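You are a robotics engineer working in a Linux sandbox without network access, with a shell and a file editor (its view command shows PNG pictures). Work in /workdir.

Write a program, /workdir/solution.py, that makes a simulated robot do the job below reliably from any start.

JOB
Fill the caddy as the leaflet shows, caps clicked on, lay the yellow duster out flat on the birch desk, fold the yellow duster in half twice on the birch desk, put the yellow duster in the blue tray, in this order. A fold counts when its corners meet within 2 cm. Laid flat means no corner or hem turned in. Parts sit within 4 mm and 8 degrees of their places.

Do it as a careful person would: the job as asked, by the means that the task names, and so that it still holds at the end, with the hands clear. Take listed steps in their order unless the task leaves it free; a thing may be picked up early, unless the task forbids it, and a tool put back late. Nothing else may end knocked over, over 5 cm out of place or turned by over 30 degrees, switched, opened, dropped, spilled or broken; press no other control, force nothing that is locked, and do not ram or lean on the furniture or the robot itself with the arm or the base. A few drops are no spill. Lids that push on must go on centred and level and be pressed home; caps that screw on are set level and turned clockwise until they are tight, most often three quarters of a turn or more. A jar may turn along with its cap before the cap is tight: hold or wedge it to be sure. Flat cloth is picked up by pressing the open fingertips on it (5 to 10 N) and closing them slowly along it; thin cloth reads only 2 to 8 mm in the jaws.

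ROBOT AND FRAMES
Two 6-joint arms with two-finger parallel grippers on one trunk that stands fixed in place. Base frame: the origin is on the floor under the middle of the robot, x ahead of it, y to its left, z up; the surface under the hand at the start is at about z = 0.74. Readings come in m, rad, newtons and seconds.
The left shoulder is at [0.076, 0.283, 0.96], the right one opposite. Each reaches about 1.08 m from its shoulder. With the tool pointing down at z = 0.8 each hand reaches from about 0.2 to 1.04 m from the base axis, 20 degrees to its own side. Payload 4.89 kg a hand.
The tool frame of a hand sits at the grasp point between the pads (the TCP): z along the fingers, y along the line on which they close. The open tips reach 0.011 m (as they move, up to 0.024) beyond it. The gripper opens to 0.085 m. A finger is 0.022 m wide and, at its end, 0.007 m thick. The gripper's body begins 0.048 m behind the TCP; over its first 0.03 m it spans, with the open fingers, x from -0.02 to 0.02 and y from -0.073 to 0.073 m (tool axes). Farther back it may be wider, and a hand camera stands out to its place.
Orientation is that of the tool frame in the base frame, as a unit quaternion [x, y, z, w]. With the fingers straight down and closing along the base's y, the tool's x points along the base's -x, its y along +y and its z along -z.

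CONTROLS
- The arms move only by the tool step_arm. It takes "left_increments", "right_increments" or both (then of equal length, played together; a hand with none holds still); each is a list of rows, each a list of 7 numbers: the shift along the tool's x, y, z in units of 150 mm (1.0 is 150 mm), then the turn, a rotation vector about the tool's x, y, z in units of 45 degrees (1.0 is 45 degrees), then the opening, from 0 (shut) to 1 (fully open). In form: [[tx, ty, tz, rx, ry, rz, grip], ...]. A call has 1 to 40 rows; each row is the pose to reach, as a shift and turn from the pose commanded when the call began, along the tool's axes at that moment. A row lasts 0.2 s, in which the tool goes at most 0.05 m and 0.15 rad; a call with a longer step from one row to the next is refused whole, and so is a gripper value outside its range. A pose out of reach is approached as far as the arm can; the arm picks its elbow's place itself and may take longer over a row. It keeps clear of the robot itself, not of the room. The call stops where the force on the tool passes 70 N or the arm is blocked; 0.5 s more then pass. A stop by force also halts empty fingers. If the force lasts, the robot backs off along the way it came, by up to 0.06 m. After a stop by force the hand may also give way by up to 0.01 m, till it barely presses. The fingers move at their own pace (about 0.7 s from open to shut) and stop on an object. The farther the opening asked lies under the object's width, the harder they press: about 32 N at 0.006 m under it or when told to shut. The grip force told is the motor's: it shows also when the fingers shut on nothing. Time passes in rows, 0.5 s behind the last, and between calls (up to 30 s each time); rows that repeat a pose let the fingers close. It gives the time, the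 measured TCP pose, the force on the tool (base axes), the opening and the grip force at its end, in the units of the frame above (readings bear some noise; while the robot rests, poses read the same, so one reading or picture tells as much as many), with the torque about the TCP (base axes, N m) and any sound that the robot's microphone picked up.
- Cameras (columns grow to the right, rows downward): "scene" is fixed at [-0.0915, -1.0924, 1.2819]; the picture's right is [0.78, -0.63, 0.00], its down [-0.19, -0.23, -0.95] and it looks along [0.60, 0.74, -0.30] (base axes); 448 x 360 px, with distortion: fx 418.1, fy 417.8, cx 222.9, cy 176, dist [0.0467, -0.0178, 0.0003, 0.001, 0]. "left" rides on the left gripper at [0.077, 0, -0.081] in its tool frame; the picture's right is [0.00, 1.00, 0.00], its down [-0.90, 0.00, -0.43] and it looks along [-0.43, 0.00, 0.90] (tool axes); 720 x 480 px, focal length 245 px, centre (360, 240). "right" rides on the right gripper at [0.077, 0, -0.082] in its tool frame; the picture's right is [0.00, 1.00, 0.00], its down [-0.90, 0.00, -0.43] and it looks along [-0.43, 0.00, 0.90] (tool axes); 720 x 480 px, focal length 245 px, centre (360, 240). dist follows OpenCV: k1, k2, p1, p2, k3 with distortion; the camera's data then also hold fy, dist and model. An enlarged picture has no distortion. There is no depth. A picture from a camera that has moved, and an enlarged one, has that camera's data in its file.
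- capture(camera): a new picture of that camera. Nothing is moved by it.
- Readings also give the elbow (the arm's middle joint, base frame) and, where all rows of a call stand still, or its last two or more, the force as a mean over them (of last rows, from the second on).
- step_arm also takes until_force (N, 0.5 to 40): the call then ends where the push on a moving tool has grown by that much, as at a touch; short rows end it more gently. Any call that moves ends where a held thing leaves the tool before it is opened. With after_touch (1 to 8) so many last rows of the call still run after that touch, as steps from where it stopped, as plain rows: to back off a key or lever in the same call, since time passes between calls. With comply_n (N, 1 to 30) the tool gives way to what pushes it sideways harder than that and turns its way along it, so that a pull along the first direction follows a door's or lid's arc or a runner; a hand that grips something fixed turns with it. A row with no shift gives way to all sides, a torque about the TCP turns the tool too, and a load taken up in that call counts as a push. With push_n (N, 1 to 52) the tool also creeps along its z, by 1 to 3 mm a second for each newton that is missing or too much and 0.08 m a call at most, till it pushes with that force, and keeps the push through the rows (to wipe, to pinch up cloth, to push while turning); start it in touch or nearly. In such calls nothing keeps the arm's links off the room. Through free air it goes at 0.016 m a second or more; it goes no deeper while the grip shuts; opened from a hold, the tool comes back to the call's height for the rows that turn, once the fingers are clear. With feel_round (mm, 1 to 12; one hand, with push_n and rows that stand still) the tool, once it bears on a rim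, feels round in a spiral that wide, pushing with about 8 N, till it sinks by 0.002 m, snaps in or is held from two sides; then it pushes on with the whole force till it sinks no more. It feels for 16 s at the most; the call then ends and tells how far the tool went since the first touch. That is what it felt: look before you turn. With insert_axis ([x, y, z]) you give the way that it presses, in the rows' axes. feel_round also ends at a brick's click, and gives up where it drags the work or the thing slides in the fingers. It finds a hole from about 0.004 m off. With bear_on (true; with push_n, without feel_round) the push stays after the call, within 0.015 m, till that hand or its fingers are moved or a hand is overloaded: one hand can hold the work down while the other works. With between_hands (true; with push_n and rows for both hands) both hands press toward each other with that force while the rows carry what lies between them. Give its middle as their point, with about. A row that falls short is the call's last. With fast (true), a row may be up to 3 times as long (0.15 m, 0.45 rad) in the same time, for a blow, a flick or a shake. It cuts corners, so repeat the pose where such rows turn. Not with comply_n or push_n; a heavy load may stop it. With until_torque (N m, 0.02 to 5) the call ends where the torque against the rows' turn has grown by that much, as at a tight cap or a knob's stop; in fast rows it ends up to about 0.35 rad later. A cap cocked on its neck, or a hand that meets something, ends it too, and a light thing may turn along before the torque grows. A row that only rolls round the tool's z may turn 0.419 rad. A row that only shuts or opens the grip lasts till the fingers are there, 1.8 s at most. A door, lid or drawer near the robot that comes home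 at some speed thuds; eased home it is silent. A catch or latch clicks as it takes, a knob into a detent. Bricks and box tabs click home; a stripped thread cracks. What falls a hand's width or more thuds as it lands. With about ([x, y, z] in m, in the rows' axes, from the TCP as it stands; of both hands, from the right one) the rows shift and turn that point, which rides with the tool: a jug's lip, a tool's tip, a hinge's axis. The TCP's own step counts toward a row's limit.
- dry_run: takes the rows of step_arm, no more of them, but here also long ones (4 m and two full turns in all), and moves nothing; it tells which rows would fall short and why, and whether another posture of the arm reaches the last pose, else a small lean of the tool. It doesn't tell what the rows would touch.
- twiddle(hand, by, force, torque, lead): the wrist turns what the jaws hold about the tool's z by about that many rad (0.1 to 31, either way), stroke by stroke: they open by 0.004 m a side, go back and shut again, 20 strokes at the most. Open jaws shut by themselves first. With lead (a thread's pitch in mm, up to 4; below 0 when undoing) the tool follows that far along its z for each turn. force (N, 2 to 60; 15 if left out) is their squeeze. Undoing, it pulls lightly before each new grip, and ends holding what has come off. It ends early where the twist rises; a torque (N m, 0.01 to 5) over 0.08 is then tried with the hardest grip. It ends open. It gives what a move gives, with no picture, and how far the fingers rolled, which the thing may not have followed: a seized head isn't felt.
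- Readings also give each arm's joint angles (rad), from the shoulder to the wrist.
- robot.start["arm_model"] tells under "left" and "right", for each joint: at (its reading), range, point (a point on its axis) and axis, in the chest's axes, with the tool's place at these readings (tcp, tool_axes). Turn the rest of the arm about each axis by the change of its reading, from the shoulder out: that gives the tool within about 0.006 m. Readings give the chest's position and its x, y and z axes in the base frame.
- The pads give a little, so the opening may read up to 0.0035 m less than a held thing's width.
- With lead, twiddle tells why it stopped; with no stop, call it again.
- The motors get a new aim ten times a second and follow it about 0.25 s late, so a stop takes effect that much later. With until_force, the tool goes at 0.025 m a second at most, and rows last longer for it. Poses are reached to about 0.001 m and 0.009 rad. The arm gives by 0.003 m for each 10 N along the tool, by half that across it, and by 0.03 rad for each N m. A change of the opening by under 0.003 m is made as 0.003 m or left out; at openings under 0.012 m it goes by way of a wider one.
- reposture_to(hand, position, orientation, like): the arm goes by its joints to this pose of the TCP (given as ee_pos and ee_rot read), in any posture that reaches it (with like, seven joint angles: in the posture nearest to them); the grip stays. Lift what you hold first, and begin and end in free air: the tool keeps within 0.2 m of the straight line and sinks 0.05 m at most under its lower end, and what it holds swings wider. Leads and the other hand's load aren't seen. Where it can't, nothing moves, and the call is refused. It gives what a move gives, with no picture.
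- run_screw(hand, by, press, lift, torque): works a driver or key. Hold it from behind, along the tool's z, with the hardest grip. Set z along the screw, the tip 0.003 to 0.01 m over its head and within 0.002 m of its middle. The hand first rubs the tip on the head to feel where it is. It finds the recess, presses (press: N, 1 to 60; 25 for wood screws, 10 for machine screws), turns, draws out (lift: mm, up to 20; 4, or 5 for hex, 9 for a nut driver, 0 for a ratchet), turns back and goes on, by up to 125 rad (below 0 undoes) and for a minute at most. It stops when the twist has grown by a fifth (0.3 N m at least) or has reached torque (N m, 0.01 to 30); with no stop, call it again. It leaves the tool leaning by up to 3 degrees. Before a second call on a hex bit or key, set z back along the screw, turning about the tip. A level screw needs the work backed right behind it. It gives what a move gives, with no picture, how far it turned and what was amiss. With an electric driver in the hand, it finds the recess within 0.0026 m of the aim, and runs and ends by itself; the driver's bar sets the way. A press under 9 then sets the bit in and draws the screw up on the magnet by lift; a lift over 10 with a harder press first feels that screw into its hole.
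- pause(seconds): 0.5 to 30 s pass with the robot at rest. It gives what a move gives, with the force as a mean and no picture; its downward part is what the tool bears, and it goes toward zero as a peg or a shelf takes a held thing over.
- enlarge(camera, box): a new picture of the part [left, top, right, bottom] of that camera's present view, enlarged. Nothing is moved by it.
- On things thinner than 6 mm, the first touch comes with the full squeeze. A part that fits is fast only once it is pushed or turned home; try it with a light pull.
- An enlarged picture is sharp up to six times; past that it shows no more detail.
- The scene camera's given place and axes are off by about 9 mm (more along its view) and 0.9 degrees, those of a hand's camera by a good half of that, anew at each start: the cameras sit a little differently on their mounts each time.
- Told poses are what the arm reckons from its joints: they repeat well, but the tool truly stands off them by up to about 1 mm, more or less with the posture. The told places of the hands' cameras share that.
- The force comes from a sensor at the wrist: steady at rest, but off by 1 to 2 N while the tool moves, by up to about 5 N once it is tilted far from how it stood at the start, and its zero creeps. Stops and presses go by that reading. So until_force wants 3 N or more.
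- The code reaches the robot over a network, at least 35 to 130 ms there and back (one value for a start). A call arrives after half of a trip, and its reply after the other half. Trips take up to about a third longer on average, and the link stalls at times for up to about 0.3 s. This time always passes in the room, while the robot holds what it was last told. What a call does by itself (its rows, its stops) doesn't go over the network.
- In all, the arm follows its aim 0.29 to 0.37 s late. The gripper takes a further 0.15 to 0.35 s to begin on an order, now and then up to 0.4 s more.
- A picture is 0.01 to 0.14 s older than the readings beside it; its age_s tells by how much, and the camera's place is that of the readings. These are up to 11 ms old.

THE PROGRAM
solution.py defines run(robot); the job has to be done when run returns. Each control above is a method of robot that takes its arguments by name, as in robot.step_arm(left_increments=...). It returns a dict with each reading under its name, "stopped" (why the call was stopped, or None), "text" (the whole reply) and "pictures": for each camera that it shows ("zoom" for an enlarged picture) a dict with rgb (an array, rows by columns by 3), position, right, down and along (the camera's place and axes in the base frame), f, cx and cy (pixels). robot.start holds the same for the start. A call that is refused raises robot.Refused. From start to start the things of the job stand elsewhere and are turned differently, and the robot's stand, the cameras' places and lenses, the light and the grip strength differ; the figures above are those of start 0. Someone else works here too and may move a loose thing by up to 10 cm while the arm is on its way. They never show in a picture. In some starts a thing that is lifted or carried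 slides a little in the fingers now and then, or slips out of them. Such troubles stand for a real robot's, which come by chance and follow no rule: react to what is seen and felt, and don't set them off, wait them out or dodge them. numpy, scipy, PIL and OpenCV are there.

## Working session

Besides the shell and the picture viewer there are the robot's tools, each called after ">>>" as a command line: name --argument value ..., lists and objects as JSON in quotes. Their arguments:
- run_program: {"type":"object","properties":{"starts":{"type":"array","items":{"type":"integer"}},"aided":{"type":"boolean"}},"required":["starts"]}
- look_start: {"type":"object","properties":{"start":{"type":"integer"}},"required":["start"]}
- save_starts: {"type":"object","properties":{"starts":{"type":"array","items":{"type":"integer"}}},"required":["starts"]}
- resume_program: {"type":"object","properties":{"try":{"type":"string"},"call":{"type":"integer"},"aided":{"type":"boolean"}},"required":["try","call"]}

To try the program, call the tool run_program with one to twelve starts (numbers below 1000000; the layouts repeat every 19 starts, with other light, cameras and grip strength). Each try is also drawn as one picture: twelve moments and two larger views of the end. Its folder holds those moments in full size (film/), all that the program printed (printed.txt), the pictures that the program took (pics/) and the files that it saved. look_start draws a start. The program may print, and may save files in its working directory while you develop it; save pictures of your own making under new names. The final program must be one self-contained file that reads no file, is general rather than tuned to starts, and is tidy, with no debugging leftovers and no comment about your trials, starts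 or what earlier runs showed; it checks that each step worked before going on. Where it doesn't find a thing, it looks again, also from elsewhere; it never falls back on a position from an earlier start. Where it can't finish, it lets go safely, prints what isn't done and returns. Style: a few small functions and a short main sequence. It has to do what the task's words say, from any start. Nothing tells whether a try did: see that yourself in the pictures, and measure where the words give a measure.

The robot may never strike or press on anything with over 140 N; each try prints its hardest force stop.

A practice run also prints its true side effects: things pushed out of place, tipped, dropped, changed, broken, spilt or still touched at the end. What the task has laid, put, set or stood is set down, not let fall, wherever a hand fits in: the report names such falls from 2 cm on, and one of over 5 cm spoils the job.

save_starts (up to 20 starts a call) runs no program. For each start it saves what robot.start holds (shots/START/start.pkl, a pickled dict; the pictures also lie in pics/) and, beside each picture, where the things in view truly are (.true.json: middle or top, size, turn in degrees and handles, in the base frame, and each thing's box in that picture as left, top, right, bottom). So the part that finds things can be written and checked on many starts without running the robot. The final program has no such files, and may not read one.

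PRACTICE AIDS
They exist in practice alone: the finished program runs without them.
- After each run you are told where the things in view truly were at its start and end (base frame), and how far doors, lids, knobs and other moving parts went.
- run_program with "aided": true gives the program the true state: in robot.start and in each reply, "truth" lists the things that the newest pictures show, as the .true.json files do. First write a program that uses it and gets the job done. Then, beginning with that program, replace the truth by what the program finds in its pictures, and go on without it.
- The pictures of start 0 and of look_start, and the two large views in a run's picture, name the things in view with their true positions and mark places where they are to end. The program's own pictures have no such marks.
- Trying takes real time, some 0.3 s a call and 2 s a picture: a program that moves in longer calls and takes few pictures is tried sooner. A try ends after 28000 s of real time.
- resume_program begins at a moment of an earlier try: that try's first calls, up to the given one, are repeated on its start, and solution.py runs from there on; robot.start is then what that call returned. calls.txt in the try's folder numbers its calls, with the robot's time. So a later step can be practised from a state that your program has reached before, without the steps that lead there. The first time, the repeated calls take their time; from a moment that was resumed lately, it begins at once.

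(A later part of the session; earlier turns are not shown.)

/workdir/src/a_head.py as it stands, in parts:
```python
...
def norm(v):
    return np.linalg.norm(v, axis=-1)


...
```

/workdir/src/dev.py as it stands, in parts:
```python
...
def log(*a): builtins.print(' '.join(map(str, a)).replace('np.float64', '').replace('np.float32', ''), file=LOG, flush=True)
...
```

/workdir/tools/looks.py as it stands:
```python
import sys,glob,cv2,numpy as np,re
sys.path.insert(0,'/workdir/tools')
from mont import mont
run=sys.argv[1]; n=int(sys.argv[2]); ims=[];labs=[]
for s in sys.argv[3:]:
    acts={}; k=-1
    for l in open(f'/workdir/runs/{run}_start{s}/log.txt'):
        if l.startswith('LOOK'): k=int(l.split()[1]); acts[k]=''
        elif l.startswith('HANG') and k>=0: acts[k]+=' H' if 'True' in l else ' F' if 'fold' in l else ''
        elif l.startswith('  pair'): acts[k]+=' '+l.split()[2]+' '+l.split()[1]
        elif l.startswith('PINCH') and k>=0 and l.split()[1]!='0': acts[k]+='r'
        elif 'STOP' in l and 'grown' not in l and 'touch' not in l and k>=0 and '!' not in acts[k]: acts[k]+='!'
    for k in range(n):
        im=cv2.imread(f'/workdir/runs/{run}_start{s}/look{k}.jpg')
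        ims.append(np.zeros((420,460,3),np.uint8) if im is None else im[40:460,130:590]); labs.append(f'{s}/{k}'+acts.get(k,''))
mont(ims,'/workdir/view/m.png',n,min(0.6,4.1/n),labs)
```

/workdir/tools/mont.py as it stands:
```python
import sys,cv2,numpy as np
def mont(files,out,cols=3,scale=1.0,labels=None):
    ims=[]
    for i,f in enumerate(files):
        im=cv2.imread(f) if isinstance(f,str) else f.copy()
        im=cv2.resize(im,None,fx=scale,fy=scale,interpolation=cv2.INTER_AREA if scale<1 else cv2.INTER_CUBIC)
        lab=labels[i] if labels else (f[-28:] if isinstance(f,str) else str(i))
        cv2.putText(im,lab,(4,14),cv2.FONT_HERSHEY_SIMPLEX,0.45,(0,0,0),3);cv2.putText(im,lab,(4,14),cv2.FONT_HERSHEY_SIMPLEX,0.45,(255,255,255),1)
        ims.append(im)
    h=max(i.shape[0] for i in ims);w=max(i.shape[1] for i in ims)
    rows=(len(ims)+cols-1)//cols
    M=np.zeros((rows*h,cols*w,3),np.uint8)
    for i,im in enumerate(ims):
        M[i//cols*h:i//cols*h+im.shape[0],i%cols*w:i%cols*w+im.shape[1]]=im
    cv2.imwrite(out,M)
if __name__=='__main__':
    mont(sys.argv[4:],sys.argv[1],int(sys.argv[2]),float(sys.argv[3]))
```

>>> run_program --starts '[1,2,3,4,5,6,7,9,10,14,15,18]' --aided true

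```text
start 1: the program ran to its end; ended at 300 s after 123 calls; force stops 0; side effects: none; picture: runs/020_start1/film.png
truly, at the start (base frame, m): cleaning caddy middle [0.796, 0.475, 0.757], turned -72.0 degrees; mister bottle middle [0.634, 0.56, 0.799], turned 68.0 degrees; swab tube middle [0.689, 0.523, 0.786], turned -56.0 degrees; dusting brush middle [0.657, 0.469, 0.802], turned -92.0 degrees; air blower middle [0.537, 0.572, 0.805], turned -168.0 degrees; mister cap middle [0.675, 0.427, 0.76], turned -66.0 degrees; tube cap middle [0.573, 0.367, 0.756], turned -76.0 degrees; yellow duster middle [0.79, 0.14, 0.76], its own corners [[0.753, 0.118, 0.741], [0.69, 0.188, 0.755], [0.887, 0.141, 0.741], [0.888, 0.072, 0.741]], 24% lying open; blue tray top [0.68, -0.245, 0.744], turned -88.0 degrees; blue tray middle [0.68, -0.245, 0.754], turned -88.0 degrees; bottle board middle [0.609, 0.471, 0.754], turned -92.0 degrees
truly, at the end (base frame, m): cleaning caddy middle [0.796, 0.475, 0.757], turned -72.0 degrees; mister bottle middle [0.634, 0.56, 0.799], turned 68.0 degrees; swab tube middle [0.689, 0.523, 0.786], turned -56.0 degrees; dusting brush middle [0.657, 0.469, 0.802], turned -92.0 degrees; air blower middle [0.537, 0.572, 0.805], turned -168.0 degrees; mister cap middle [0.675, 0.427, 0.76], turned -66.0 degrees; tube cap middle [0.573, 0.367, 0.756], turned -76.0 degrees; yellow duster middle [0.65, 0.117, 0.744], its own corners [[0.455, 0.154, 0.743], [0.803, 0.226, 0.745], [0.806, 0.236, 0.751], [0.463, 0.158, 0.745]], 50% lying open; birch desk top [0.849, 0.137, 0.74], turned 90.0 degrees; blue tray top [0.68, -0.245, 0.744], turned -88.0 degrees; blue tray middle [0.68, -0.245, 0.754], turned -88.0 degrees

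start 2: the program ran to its end; ended at 466 s after 213 calls; force stops 0; side effects: none; picture: runs/020_start2/film.png
truly, at the start (base frame, m): cleaning caddy middle [0.714, 0.375, 0.757], turned -91.0 degrees; mister bottle middle [0.553, 0.541, 0.759], turned 3.0 degrees; swab tube middle [0.559, 0.375, 0.786], turned -78.0 degrees; dusting brush middle [0.597, 0.362, 0.802], turned -90.0 degrees; air blower middle [0.505, 0.296, 0.805], turned -90.0 degrees; mister cap middle [0.488, 0.411, 0.76], turned -157.0 degrees; tube cap middle [0.468, 0.359, 0.757], turned -62.0 degrees; yellow duster middle [0.645, 0.056, 0.758], its own corners [[0.603, -0.001, 0.741], [0.56, 0.108, 0.757], [0.754, 0.064, 0.741], [0.728, -0.02, 0.741]], 21% lying open; birch desk top [0.799, 0.037, 0.74], turned 90.0 degrees; blue tray top [0.658, -0.371, 0.744], turned -119.0 degrees; bottle board middle [0.549, 0.362, 0.754], turned -90.0 degrees; blue tray middle [0.658, -0.371, 0.754], turned -119.0 degrees
truly, at the end (base frame, m): cleaning caddy middle [0.714, 0.375, 0.757], turned -91.0 degrees; mister bottle middle [0.553, 0.541, 0.759], turned 3.0 degrees; swab tube middle [0.559, 0.375, 0.786], turned -78.0 degrees; dusting brush middle [0.597, 0.362, 0.802], turned -90.0 degrees; air blower middle [0.505, 0.296, 0.805], turned -90.0 degrees; mister cap middle [0.488, 0.411, 0.76], turned -157.0 degrees; tube cap middle [0.468, 0.359, 0.757], turned -62.0 degrees; yellow duster middle [0.617, 0.029, 0.745], its own corners [[0.566, 0.126, 0.747], [0.526, 0.102, 0.741], [0.525, 0.11, 0.742], [0.54, 0.121, 0.742]], 27% lying open; birch desk top [0.799, 0.037, 0.74], turned 90.0 degrees; blue tray top [0.658, -0.371, 0.744], turned -119.0 degrees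; blue tray middle [0.658, -0.371, 0.754], turned -119.0 degrees

start 3: the program ran to its end; ended at 212 s after 92 calls; force stops 0; side effects: none; picture: runs/020_start3/film.png
truly, at the start (base frame, m): cleaning caddy middle [0.741, 0.479, 0.757], turned -107.0 degrees; mister bottle middle [0.449, 0.586, 0.759], turned 180.0 degrees; swab tube middle [0.597, 0.491, 0.786], turned 134.0 degrees; dusting brush middle [0.592, 0.41, 0.802], turned -91.0 degrees; air blower middle [0.462, 0.315, 0.805], turned 16.0 degrees; mister cap middle [0.52, 0.437, 0.76], turned 81.0 degrees; tube cap middle [0.467, 0.408, 0.757], turned -17.0 degrees; yellow duster middle [0.657, 0.102, 0.759], its own corners [[0.612, 0.067, 0.741], [0.572, 0.148, 0.774], [0.739, 0.082, 0.741], [0.706, 0.006, 0.747]], 22% lying open; birch desk top [0.799, 0.087, 0.74], turned 90.0 degrees; blue tray top [0.652, -0.296, 0.744], turned -69.0 degrees; blue tray middle [0.652, -0.296, 0.754], turned -69.0 degrees; bottle board middle [0.544, 0.411, 0.754], turned -91.0 degrees
truly, at the end (base frame, m): cleaning caddy middle [0.741, 0.479, 0.757], turned -107.0 degrees; mister bottle middle [0.449, 0.586, 0.759], turned 180.0 degrees; swab tube middle [0.597, 0.491, 0.786], turned 134.0 degrees; dusting brush middle [0.592, 0.41, 0.802], turned -91.0 degrees; air blower middle [0.462, 0.315, 0.805], turned 16.0 degrees; mister cap middle [0.52, 0.437, 0.76], turned 81.0 degrees; tube cap middle [0.467, 0.408, 0.757], turned -17.0 degrees; yellow duster middle [0.619, 0.078, 0.746], its own corners [[0.523, 0.151, 0.745], [0.534, 0.136, 0.742], [0.535, 0.164, 0.752], [0.521, 0.153, 0.746]], 26% lying open; birch desk top [0.799, 0.087, 0.74], turned 90.0 degrees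; blue tray top [0.652, -0.296, 0.744], turned -69.0 degrees; blue tray middle [0.652, -0.296, 0.754], turned -69.0 degrees

start 4: the program ran to its end; ended at 322 s after 138 calls; force stops 0; side effects: none; picture: runs/020_start4/film.png
truly, at the start (base frame, m): cleaning caddy middle [0.754, 0.46, 0.757], turned -87.0 degrees; mister bottle middle [0.583, 0.513, 0.799], turned -31.0 degrees; swab tube middle [0.525, 0.44, 0.786], turned 86.0 degrees; dusting brush middle [0.596, 0.413, 0.802], turned -93.0 degrees; air blower middle [0.502, 0.327, 0.805], turned 85.0 degrees; mister cap middle [0.451, 0.425, 0.757], turned 98.0 degrees; tube cap middle [0.511, 0.524, 0.755], turned 24.0 degrees; yellow duster middle [0.727, 0.098, 0.76], its own corners [[0.671, 0.087, 0.741], [0.625, 0.163, 0.754], [0.813, 0.073, 0.742], [0.78, 0.009, 0.744]], 23% lying open; blue tray top [0.598, -0.281, 0.744], turned -97.0 degrees; bottle board middle [0.548, 0.416, 0.754], turned -93.0 degrees; blue tray middle [0.598, -0.281, 0.754], turned -97.0 degrees
truly, at the end (base frame, m): cleaning caddy middle [0.754, 0.46, 0.757], turned -87.0 degrees; mister bottle middle [0.583, 0.513, 0.799], turned -31.0 degrees; swab tube middle [0.525, 0.44, 0.786], turned 86.0 degrees; dusting brush middle [0.596, 0.413, 0.802], turned -93.0 degrees; air blower middle [0.502, 0.327, 0.805], turned 85.0 degrees; mister cap middle [0.451, 0.425, 0.757], turned 98.0 degrees; tube cap middle [0.511, 0.524, 0.755], turned 24.0 degrees; yellow duster middle [0.615, 0.086, 0.746], its own corners [[0.525, 0.164, 0.743], [0.528, 0.161, 0.745], [0.526, 0.166, 0.754], [0.547, 0.178, 0.741]], 26% lying open; birch desk top [0.799, 0.087, 0.74], turned 90.0 degrees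; blue tray top [0.598, -0.281, 0.744], turned -97.0 degrees; blue tray middle [0.598, -0.281, 0.754], turned -97.0 degrees

start 5: the program ran to its end; ended at 518 s after 222 calls; force stops 0; side effects: duster is still touched; picture: runs/020_start5/film.png
truly, at the start (base frame, m): cleaning caddy middle [0.732, 0.457, 0.757], turned -76.0 degrees; mister bottle middle [0.69, 0.358, 0.773], turned 84.0 degrees; swab tube middle [0.544, 0.493, 0.786], turned 141.0 degrees; dusting brush middle [0.591, 0.414, 0.802], turned -90.0 degrees; air blower middle [0.56, 0.24, 0.763], turned -173.0 degrees; mister cap middle [0.452, 0.513, 0.757], turned -88.0 degrees; tube cap middle [0.484, 0.444, 0.757], turned 83.0 degrees; yellow duster middle [0.704, 0.097, 0.758], its own corners [[0.645, 0.079, 0.743], [0.601, 0.154, 0.75], [0.784, 0.167, 0.741], [0.769, 0.007, 0.742]], 25% lying open; birch desk top [0.799, 0.087, 0.74], turned 90.0 degrees; blue tray top [0.563, -0.268, 0.744], turned -97.0 degrees; blue tray middle [0.563, -0.268, 0.754], turned -97.0 degrees; bottle board middle [0.543, 0.414, 0.754], turned -90.0 degrees; caddy leaflet middle [0.981, 0.31, 0.873], turned -103.0 degrees
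truly, at the end (base frame, m): cleaning caddy middle [0.732, 0.457, 0.757], turned -76.0 degrees; mister bottle middle [0.69, 0.358, 0.773], turned 84.0 degrees; swab tube middle [0.544, 0.493, 0.786], turned 141.0 degrees; dusting brush middle [0.591, 0.414, 0.802], turned -90.0 degrees; air blower middle [0.528, 0.175, 0.764], turned 143.0 degrees; mister cap middle [0.452, 0.513, 0.757], turned -88.0 degrees; tube cap middle [0.484, 0.444, 0.757], turned 83.0 degrees; yellow duster middle [0.637, 0.033, 0.745], its own corners [[0.469, -0.139, 0.741], [0.517, 0.163, 0.809], [0.743, 0.194, 0.742], [0.717, -0.135, 0.742]], 76% lying open; birch desk top [0.799, 0.087, 0.74], turned 90.0 degrees; blue tray top [0.558, -0.277, 0.744], turned -93.0 degrees; blue tray middle [0.558, -0.277, 0.754], turned -93.0 degrees; caddy leaflet middle [0.981, 0.31, 0.873], turned -103.0 degrees; bottle board middle [0.543, 0.414, 0.754], turned -90.0 degrees

start 6: the program ran to its end; ended at 337 s after 147 calls; force stops 0; side effects: none; picture: runs/020_start6/film.png
truly, at the start (base frame, m): cleaning caddy middle [0.758, 0.46, 0.757], turned 112.0 degrees; mister bottle middle [0.703, 0.37, 0.759], turned 88.0 degrees; swab tube middle [0.553, 0.512, 0.754], turned -173.0 degrees; dusting brush middle [0.597, 0.362, 0.802], turned -90.0 degrees; air blower middle [0.474, 0.311, 0.805], turned -14.0 degrees; mister cap middle [0.53, 0.446, 0.76], turned -17.0 degrees; tube cap middle [0.481, 0.375, 0.757], turned -70.0 degrees; yellow duster middle [0.724, 0.045, 0.76], its own corners [[0.675, 0.017, 0.741], [0.638, 0.107, 0.756], [0.791, 0.02, 0.741], [0.815, -0.056, 0.741]], 22% lying open; birch desk top [0.799, 0.037, 0.74], turned 90.0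 degrees; blue tray top [0.559, -0.325, 0.744], turned -89.0 degrees; blue tray middle [0.559, -0.325, 0.754], turned -89.0 degrees; bottle board middle [0.549, 0.362, 0.754], turned -90.0 degrees
truly, at the end (base frame, m): cleaning caddy middle [0.758, 0.46, 0.757], turned 112.0 degrees; mister bottle middle [0.703, 0.37, 0.759], turned 88.0 degrees; swab tube middle [0.553, 0.512, 0.754], turned -173.0 degrees; dusting brush middle [0.597, 0.362, 0.802], turned -90.0 degrees; air blower middle [0.474, 0.311, 0.805], turned -14.0 degrees; mister cap middle [0.53, 0.446, 0.76], turned -17.0 degrees; tube cap middle [0.481, 0.375, 0.757], turned -70.0 degrees; yellow duster middle [0.566, -0.327, 0.751], its own corners [[0.482, -0.238, 0.745], [0.468, -0.261, 0.749], [0.475, -0.255, 0.745], [0.481, -0.252, 0.745]], 26% lying open; birch desk top [0.799, 0.037, 0.74], turned 90.0 degrees; blue tray top [0.559, -0.325, 0.744], turned -89.0 degrees

start 7: the program ran to its end; ended at 277 s after 118 calls; force stops 0; side effects: none; picture: runs/020_start7/film.png
truly, at the start (base frame, m): cleaning caddy middle [0.778, 0.483, 0.757], turned 82.0 degrees; mister bottle middle [0.633, 0.352, 0.799], turned -88.0 degrees; swab tube middle [0.588, 0.4, 0.786], turned -148.0 degrees; dusting brush middle [0.631, 0.418, 0.802], turned -88.0 degrees; air blower middle [0.508, 0.354, 0.805], turned 151.0 degrees; mister cap middle [0.603, 0.48, 0.76], turned -17.0 degrees; tube cap middle [0.528, 0.459, 0.757], turned -33.0 degrees; yellow duster middle [0.747, 0.082, 0.762], its own corners [[0.686, 0.077, 0.754], [0.657, 0.131, 0.747], [0.818, 0.032, 0.758], [0.862, -0.002, 0.742]], 20% lying open; birch desk top [0.849, 0.087, 0.74], turned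 90.0 degrees; blue tray top [0.677, -0.312, 0.744], turned -98.0 degrees; bottle board middle [0.583, 0.416, 0.754], turned -88.0 degrees; blue tray middle [0.677, -0.312, 0.754], turned -98.0 degrees; caddy leaflet middle [1.058, 0.318, 0.873], turned -106.0 degrees
truly, at the end (base frame, m): cleaning caddy middle [0.778, 0.483, 0.757], turned 82.0 degrees; mister bottle middle [0.633, 0.352, 0.799], turned -88.0 degrees; swab tube middle [0.588, 0.4, 0.786], turned -148.0 degrees; dusting brush middle [0.631, 0.418, 0.802], turned -88.0 degrees; air blower middle [0.508, 0.354, 0.805], turned 151.0 degrees; mister cap middle [0.603, 0.48, 0.76], turned -17.0 degrees; tube cap middle [0.528, 0.459, 0.757], turned -33.0 degrees; yellow duster middle [0.67, 0.069, 0.745], its own corners [[0.612, 0.164, 0.741], [0.578, 0.145, 0.741], [0.569, 0.139, 0.741], [0.582, 0.142, 0.748]], 27% lying open; birch desk top [0.849, 0.087, 0.74], turned 90.0 degrees; blue tray top [0.677, -0.312, 0.744], turned -98.0 degrees; blue tray middle [0.677, -0.312, 0.754], turned -98.0 degrees

start 9: the program ran to its end; ended at 179 s after 82 calls; force stops 0; side effects: none; picture: runs/020_start9/film.png
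truly, at the start (base frame, m): cleaning caddy middle [0.732, 0.553, 0.757], turned -86.0 degrees; mister bottle middle [0.551, 0.519, 0.799], turned -154.0 degrees; swab tube middle [0.494, 0.512, 0.786], turned -96.0 degrees; dusting brush middle [0.594, 0.47, 0.802], turned -87.0 degrees; air blower middle [0.498, 0.291, 0.763], turned -176.0 degrees; mister cap middle [0.457, 0.565, 0.757], turned -24.0 degrees; tube cap middle [0.542, 0.404, 0.757], turned -18.0 degrees; yellow duster middle [0.639, 0.152, 0.759], its own corners [[0.591, 0.136, 0.743], [0.539, 0.202, 0.741], [0.748, 0.132, 0.749], [0.713, 0.05, 0.741]], 21% lying open; birch desk top [0.799, 0.137, 0.74], turned 90.0 degrees; blue tray top [0.588, -0.255, 0.744], turned -68.0 degrees; bottle board middle [0.546, 0.467, 0.754], turned -87.0 degrees; blue tray middle [0.588, -0.255, 0.754], turned -68.0 degrees
truly, at the end (base frame, m): cleaning caddy middle [0.732, 0.553, 0.757], turned -86.0 degrees; mister bottle middle [0.551, 0.519, 0.799], turned -154.0 degrees; swab tube middle [0.494, 0.512, 0.786], turned -96.0 degrees; dusting brush middle [0.594, 0.47, 0.802], turned -87.0 degrees; air blower middle [0.499, 0.291, 0.763], turned -177.0 degrees; mister cap middle [0.457, 0.565, 0.757], turned -24.0 degrees; tube cap middle [0.542, 0.404, 0.757], turned -18.0 degrees; yellow duster middle [0.627, 0.078, 0.746], its own corners [[0.582, 0.156, 0.741], [0.532, 0.142, 0.741], [0.525, 0.15, 0.742], [0.544, 0.165, 0.744]], 27% lying open; birch desk top [0.799, 0.137, 0.74], turned 90.0 degrees; blue tray top [0.588, -0.255, 0.744], turned -68.0 degrees; blue tray middle [0.588, -0.255, 0.754], turned -68.0 degrees

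start 10: the program ran to its end; ended at 510 s after 216 calls; force stops 0; side effects: duster is still touched; picture: runs/020_start10/film.png
truly, at the start (base frame, m): cleaning caddy middle [0.795, 0.317, 0.757], turned -61.0 degrees; mister bottle middle [0.647, 0.246, 0.799], turned -90.0 degrees; swab tube middle [0.627, 0.35, 0.786], turned -4.0 degrees; dusting brush middle [0.647, 0.312, 0.802], turned -90.0 degrees; air blower middle [0.53, 0.251, 0.805], turned 28.0 degrees; mister cap middle [0.605, 0.398, 0.76], turned 3.0 degrees; tube cap middle [0.518, 0.413, 0.755], turned -18.0 degrees; yellow duster middle [0.685, -0.008, 0.758], its own corners [[0.647, -0.037, 0.742], [0.593, 0.042, 0.766], [0.789, 0.005, 0.741], [0.77, -0.095, 0.741]], 23% lying open; birch desk top [0.849, -0.013, 0.74], turned 90.0 degrees; blue tray top [0.624, -0.38, 0.744], turned -88.0 degrees; bottle board middle [0.599, 0.312, 0.754], turned -90.0 degrees; blue tray middle [0.624, -0.38, 0.754], turned -88.0 degrees; caddy leaflet middle [1.04, 0.296, 0.873], turned -79.0 degrees
truly, at the end (base frame, m): cleaning caddy middle [0.795, 0.317, 0.757], turned -61.0 degrees; mister bottle middle [0.647, 0.246, 0.799], turned -90.0 degrees; swab tube middle [0.627, 0.35, 0.786], turned -4.0 degrees; dusting brush middle [0.647, 0.312, 0.802], turned -90.0 degrees; air blower middle [0.53, 0.251, 0.805], turned 28.0 degrees; mister cap middle [0.605, 0.398, 0.76], turned 3.0 degrees; tube cap middle [0.518, 0.413, 0.755], turned -18.0 degrees; yellow duster middle [0.668, -0.021, 0.743], its own corners [[0.55, 0.144, 0.741], [0.492, -0.188, 0.741], [0.837, -0.195, 0.741], [0.778, 0.127, 0.741]], 89% lying open; birch desk top [0.849, -0.013, 0.74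], turned 90.0 degrees; blue tray top [0.624, -0.38, 0.744], turned -88.0 degrees; blue tray middle [0.624, -0.38, 0.754], turned -88.0 degrees; caddy leaflet middle [1.04, 0.296, 0.873], turned -79.0 degrees; bottle board middle [0.599, 0.312, 0.754], turned -90.0 degrees

start 14: the program ran to its end; ended at 263 s after 117 calls; force stops 0; side effects: none; picture: runs/020_start14/film.png
truly, at the start (base frame, m): cleaning caddy middle [0.735, 0.507, 0.757], turned -50.0 degrees; mister bottle middle [0.599, 0.501, 0.799], turned 136.0 degrees; swab tube middle [0.519, 0.506, 0.786], turned -45.0 degrees; dusting brush middle [0.591, 0.413, 0.802], turned -90.0 degrees; air blower middle [0.612, 0.363, 0.805], turned 179.0 degrees; mister cap middle [0.543, 0.415, 0.76], turned 114.0 degrees; tube cap middle [0.495, 0.413, 0.757], turned -90.0 degrees; yellow duster middle [0.688, 0.111, 0.758], its own corners [[0.646, 0.094, 0.742], [0.595, 0.15, 0.779], [0.798, 0.139, 0.741], [0.807, 0.043, 0.741]], 24% lying open; birch desk top [0.799, 0.087, 0.74], turned 90.0 degrees; blue tray top [0.622, -0.282, 0.744], turned -78.0 degrees; bottle board middle [0.543, 0.413, 0.754], turned -90.0 degrees; blue tray middle [0.622, -0.282, 0.754], turned -78.0 degrees
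truly, at the end (base frame, m): cleaning caddy middle [0.735, 0.507, 0.757], turned -50.0 degrees; mister bottle middle [0.599, 0.501, 0.799], turned 136.0 degrees; swab tube middle [0.519, 0.506, 0.786], turned -45.0 degrees; dusting brush middle [0.591, 0.413, 0.802], turned -90.0 degrees; air blower middle [0.612, 0.363, 0.805], turned 179.0 degrees; mister cap middle [0.543, 0.415, 0.76], turned 114.0 degrees; tube cap middle [0.495, 0.413, 0.757], turned -90.0 degrees; yellow duster middle [0.625, -0.281, 0.749], its own corners [[0.522, -0.223, 0.749], [0.533, -0.207, 0.747], [0.535, -0.21, 0.745], [0.522, -0.222, 0.754]], 26% lying open; birch desk top [0.799, 0.087, 0.74], turned 90.0 degrees; blue tray top [0.622, -0.282, 0.744], turned -78.0 degrees

start 15: the program ran to its end; ended at 301 s after 126 calls; force stops 0; side effects: none; picture: runs/020_start15/film.png
truly, at the start (base frame, m): cleaning caddy middle [0.736, 0.446, 0.757], turned 54.0 degrees; mister bottle middle [0.705, 0.307, 0.758], turned -92.0 degrees; swab tube middle [0.529, 0.411, 0.786], turned 111.0 degrees; dusting brush middle [0.597, 0.362, 0.802], turned -90.0 degrees; air blower middle [0.48, 0.183, 0.763], turned 173.0 degrees; mister cap middle [0.516, 0.471, 0.757], turned 172.0 degrees; tube cap middle [0.456, 0.347, 0.755], turned 154.0 degrees; yellow duster middle [0.657, 0.053, 0.76], its own corners [[0.61, 0.038, 0.742], [0.579, 0.115, 0.757], [0.76, 0.044, 0.741], [0.72, -0.059, 0.742]], 22% lying open; birch desk top [0.799, 0.037, 0.74], turned 90.0 degrees; blue tray top [0.562, -0.341, 0.744], turned -89.0 degrees; bottle board middle [0.549, 0.362, 0.754], turned -90.0 degrees; blue tray middle [0.562, -0.341, 0.754], turned -89.0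 degrees; caddy leaflet middle [1.057, 0.274, 0.873], turned -82.0 degrees
truly, at the end (base frame, m): cleaning caddy middle [0.736, 0.446, 0.757], turned 54.0 degrees; mister bottle middle [0.705, 0.307, 0.758], turned -92.0 degrees; swab tube middle [0.529, 0.411, 0.786], turned 111.0 degrees; dusting brush middle [0.597, 0.362, 0.802], turned -90.0 degrees; air blower middle [0.478, 0.183, 0.763], turned 171.0 degrees; mister cap middle [0.516, 0.471, 0.757], turned 172.0 degrees; tube cap middle [0.456, 0.347, 0.755], turned 154.0 degrees; yellow duster middle [0.625, -0.034, 0.746], its own corners [[0.53, 0.035, 0.741], [0.527, 0.026, 0.748], [0.541, 0.053, 0.747], [0.565, 0.053, 0.749]], 27% lying open; birch desk top [0.799, 0.037, 0.74], turned 90.0 degrees; blue tray top [0.562, -0.341, 0.744], turned -89.0 degrees; blue tray middle [0.562, -0.341, 0.754], turned -89.0 degrees

start 18: the program ran to its end; ended at 279 s after 126 calls; force stops 0; side effects: none; picture: runs/020_start18/film.png
truly, at the start (base frame, m): cleaning caddy middle [0.736, 0.378, 0.757], turned -98.0 degrees; mister bottle middle [0.614, 0.319, 0.799], turned -9.0 degrees; swab tube middle [0.651, 0.471, 0.753], turned 97.0 degrees; dusting brush middle [0.581, 0.364, 0.802], turned -82.0 degrees; air blower middle [0.466, 0.255, 0.805], turned -129.0 degrees; mister cap middle [0.539, 0.434, 0.76], turned -11.0 degrees; tube cap middle [0.486, 0.351, 0.757], turned -82.0 degrees; yellow duster middle [0.714, 0.064, 0.759], its own corners [[0.673, 0.043, 0.741], [0.617, 0.11, 0.747], [0.783, 0.079, 0.75], [0.816, -0.033, 0.741]], 21% lying open; birch desk top [0.799, 0.037, 0.74], turned 90.0 degrees; blue tray top [0.646, -0.368, 0.744], turned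 -88.0 degrees; blue tray middle [0.646, -0.368, 0.754], turned -88.0 degrees; bottle board middle [0.534, 0.358, 0.754], turned -82.0 degrees
truly, at the end (base frame, m): cleaning caddy middle [0.736, 0.378, 0.757], turned -98.0 degrees; mister bottle middle [0.614, 0.319, 0.799], turned -9.0 degrees; swab tube middle [0.651, 0.471, 0.753], turned 97.0 degrees; dusting brush middle [0.581, 0.364, 0.802], turned -82.0 degrees; air blower middle [0.466, 0.255, 0.805], turned -129.0 degrees; mister cap middle [0.539, 0.434, 0.76], turned -11.0 degrees; tube cap middle [0.486, 0.351, 0.757], turned -82.0 degrees; yellow duster middle [0.607, -0.004, 0.743], its own corners [[0.413, 0.028, 0.741], [0.42, 0.042, 0.743], [0.762, 0.117, 0.743], [0.759, 0.111, 0.741]], 51% lying open; birch desk top [0.799, 0.037, 0.74], turned 90.0 degrees; blue tray top [0.646, -0.368, 0.744], turned -88.0 degrees; blue tray middle [0.646, -0.368, 0.754], turned -88.0 degrees
```

```bash
cd /workdir; sed -i "s/'STOP' in l and 'grown' not in l and 'touch' not in l/'STOP' in l and 'as much as was asked' not in l/; s/im\[40:460,130:590\]/im[20:470,130:590]/; s/np.zeros((420,460,3)/np.zeros((450,460,3)/" tools/looks.py; python tools/looks.py 020 10 1 3 4 6 7 9 14 15 18 2>/dev/null; grep -h -A6 -E "Trace|TROUBLE" runs/020_*/log.txt | head -20
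```

```text
(no output)
```

View /workdir/view/m.png

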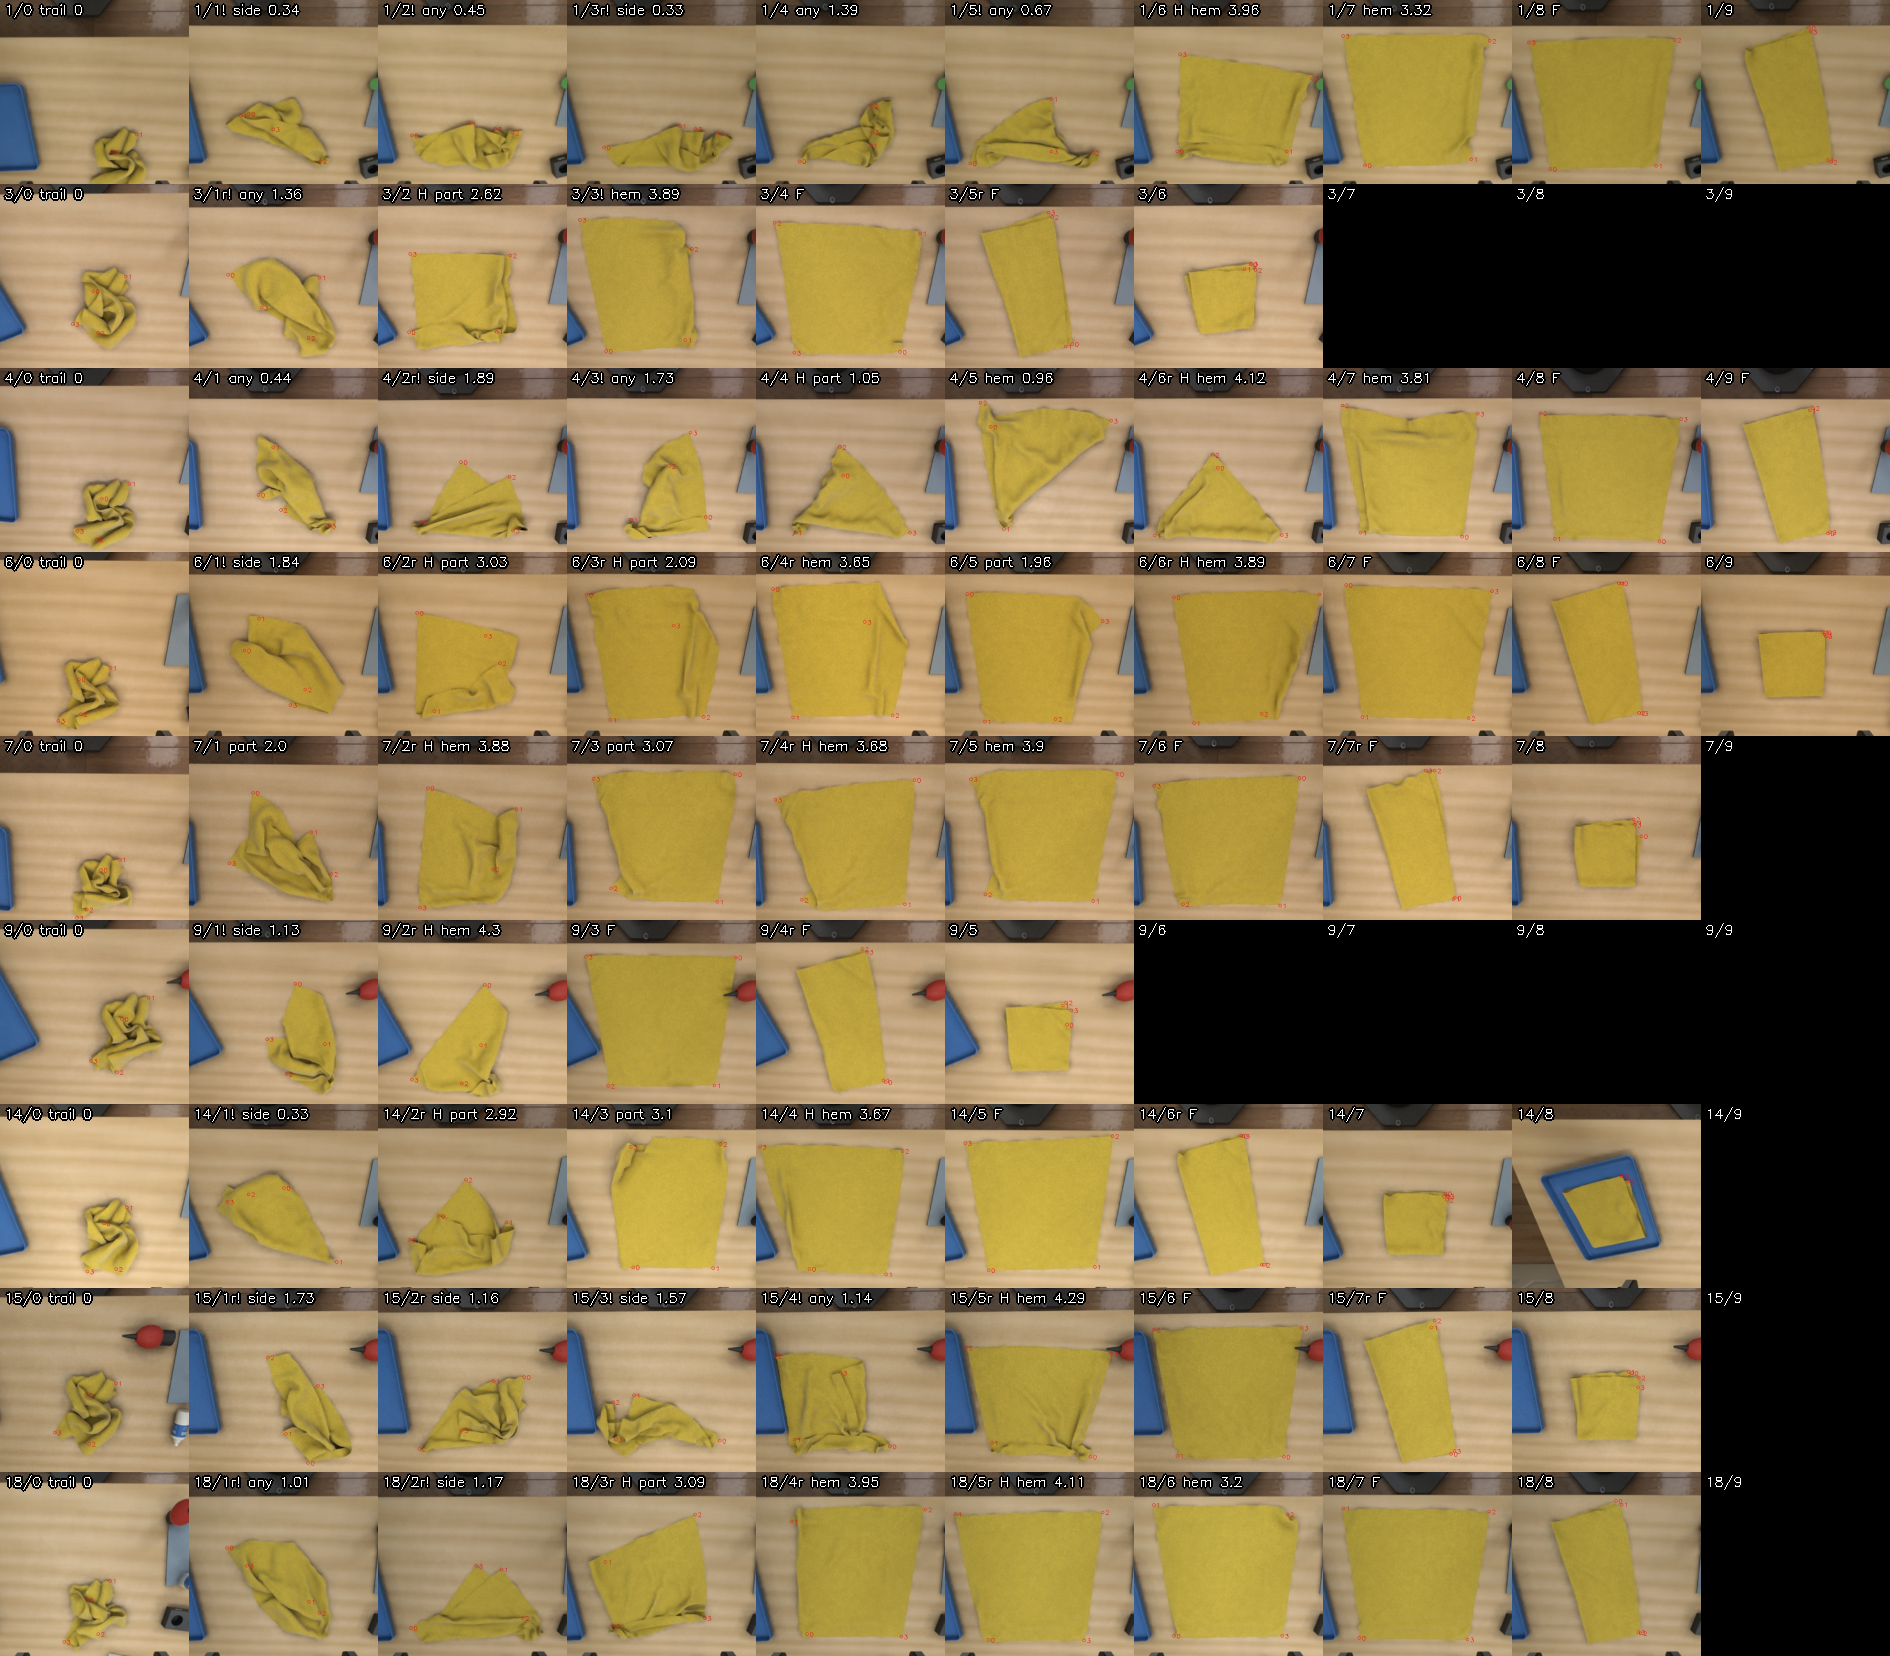

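```bash
cd /workdir; cat > tools/looks2.py <<'E'
import sys,cv2,numpy as np,re
sys.path.insert(0,'/workdir/tools')
from mont import mont
run=sys.argv[1]; n=int(sys.argv[2]); ims=[];labs=[]
for s in sys.argv[3:]:
    acts={}; k=-1; s,*rg=s.split(':')
    for l in open(f'/workdir/runs/{run}_start{s}/log.txt'):
        if l.startswith('LOOK'): k=int(l.split()[1]); acts[k]=''
        elif l.startswith('HANG') and k>=0: acts[k]+=' H' if 'True' in l else ' F' if 'fold' in l else ''
        elif l.startswith('  pair'): acts[k]+=' '+l.split()[2]+' '+l.split()[1]
        elif l.startswith('PINCH') and k>=0 and l.split()[1]!='0': acts[k]+='r'
    ks=list(acts); ks=ks[slice(*[int(x) if x else None for x in rg])] if rg else ks
    for k in ks:
        im=cv2.imread(f'/workdir/runs/{run}_start{s}/look{k}.jpg')
        if im is not None: ims.append(im[20:470,130:590]); labs.append(f'{s}/{k}'+acts[k])
mont(ims,'/workdir/view/m.png',n,min(0.6,3.6/n),labs)
E
python tools/looks2.py 020 8 2 10 5::8 2>/dev/null
cat > tools/folds.py <<'E'
import sys,re,ast,numpy as np,glob
run=sys.argv[1]
for d in sorted(glob.glob(f'/workdir/runs/{run}_start*'),key=lambda s:int(s.split('start')[-1])):
    out=[]; stage=None; pins=[]
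    for l in open(d+'/log.txt'):
        if l.startswith('PINCH'): pins.append('/'.join(f'{h}{int(float(v)*1e4)}' for h,v in re.findall(r"'(.)', ([0-9.]+)",l)))
        if l.startswith('HANDS'): H=np.array(ast.literal_eval(l[6:].replace('] [','],[')))
        if l.startswith('HANDS'):
            # offsets of corners along each hand's closing axis
            o=[]
            for h in H:
                ax=np.array([-np.sin(h[5]),np.cos(h[5])]); ax*=np.sign(ax[0]); near=np.argsort(np.linalg.norm(C[:,:2]-h[:2],axis=1))[:2 if stage==0 else 4]
                if stage==1: near=np.arange(4)
                o.append(np.sort(np.round((C[near,:2]-h[:2])@ax*1e3)).astype(int).tolist())
            out.append(f'{",".join(pins)} off{o if stage==0 else o[0]}')
        if l.startswith('GAPS'):
            tag=l.split()[1]; C=np.array(ast.literal_eval(l[l.index('[['):])); D=np.linalg.norm(C[:,None]-C,axis=2)*1e3
            if tag.startswith('stage'): stage=int(tag[5])
            if tag=='before': pins=[]; continue
            if tag in('pinched','stage0'): continue
            if stage==0 or (stage==1 and tag=='stage1'):
                ds=sorted(D[np.triu_indices(4,1)])[:2]; out.append(f'{tag} {ds[0]:.0f},{ds[1]:.0f}'+(' |' if tag=='stage1' else ''))
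            else: out.append(f'{tag} {D.max():.0f}'+(' '+','.join(pins) if tag=='tray' else ''))
            if tag=='stage2': pins=[]
    print(d.split('start')[-1],' '.join(out).replace(', ',','))
E
python tools/folds.py 020
```

```text
1 l23/r20 off[[-157,157],[-158,162]] hang 12,26 laid 9,12 bad 9,12
2 l23/r23 off[[-156,156],[-157,160]] hang 13,18 laid 3,5 stage1 3,5 | l23/r32,l36 off[-157,-144,143,158] hang 32 laid 47 bad 47
3 l23/r23 off[[-143,167],[-159,158]] hang 14,30 laid 16,23 stage1 16,23 | l31/r23,r31 off[-159,-149,160,163] hang 45 laid 30 bad 30
4 l28/r28 off[[-158,161],[-161,159]] hang 13,23 laid 9,11 stage1 9,10 | l40/r44 off[-157,-156,158,163] hang 25 laid 26 bad 27
5 
6 l23/r23 off[[-157,159],[-160,159]] hang 6,14 laid 7,9 stage1 7,9 | l49/r49 off[-159,-158,160,161] hang 23 laid 14 stage2 14 tray 27 r43
7 l23/r28 off[[-158,162],[-136,165]] hang 9,36 laid 9,23 stage1 9,23 | l28/r23,l43/r32 off[-147,-144,131,149] hang 35 laid 50 bad 50
9 l23/r23 off[[-158,159],[-158,160]] hang 9,27 laid 9,12 stage1 9,12 | l23/r23,l36/r32 off[-161,-145,143,157] hang 54 laid 57 bad 57
10 
14 l25/r25 off[[-162,159],[-159,159]] hang 4,4 laid 6,7 stage1 6,7 | l25/r25,l36/r56 off[-142,-138,142,144] hang 27 laid 19 stage2 19 tray 20 r64
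15 l23/r23 off[[-156,158],[-159,152]] hang 6,10 laid 15,15 stage1 14,15 | l28/r23,l67/r32 off[-146,-143,139,156] hang 45 laid 47 bad 47
18 l23/r23 off[[-158,159],[-159,159]] hang 7,11 laid 7,16 bad 7,16
```

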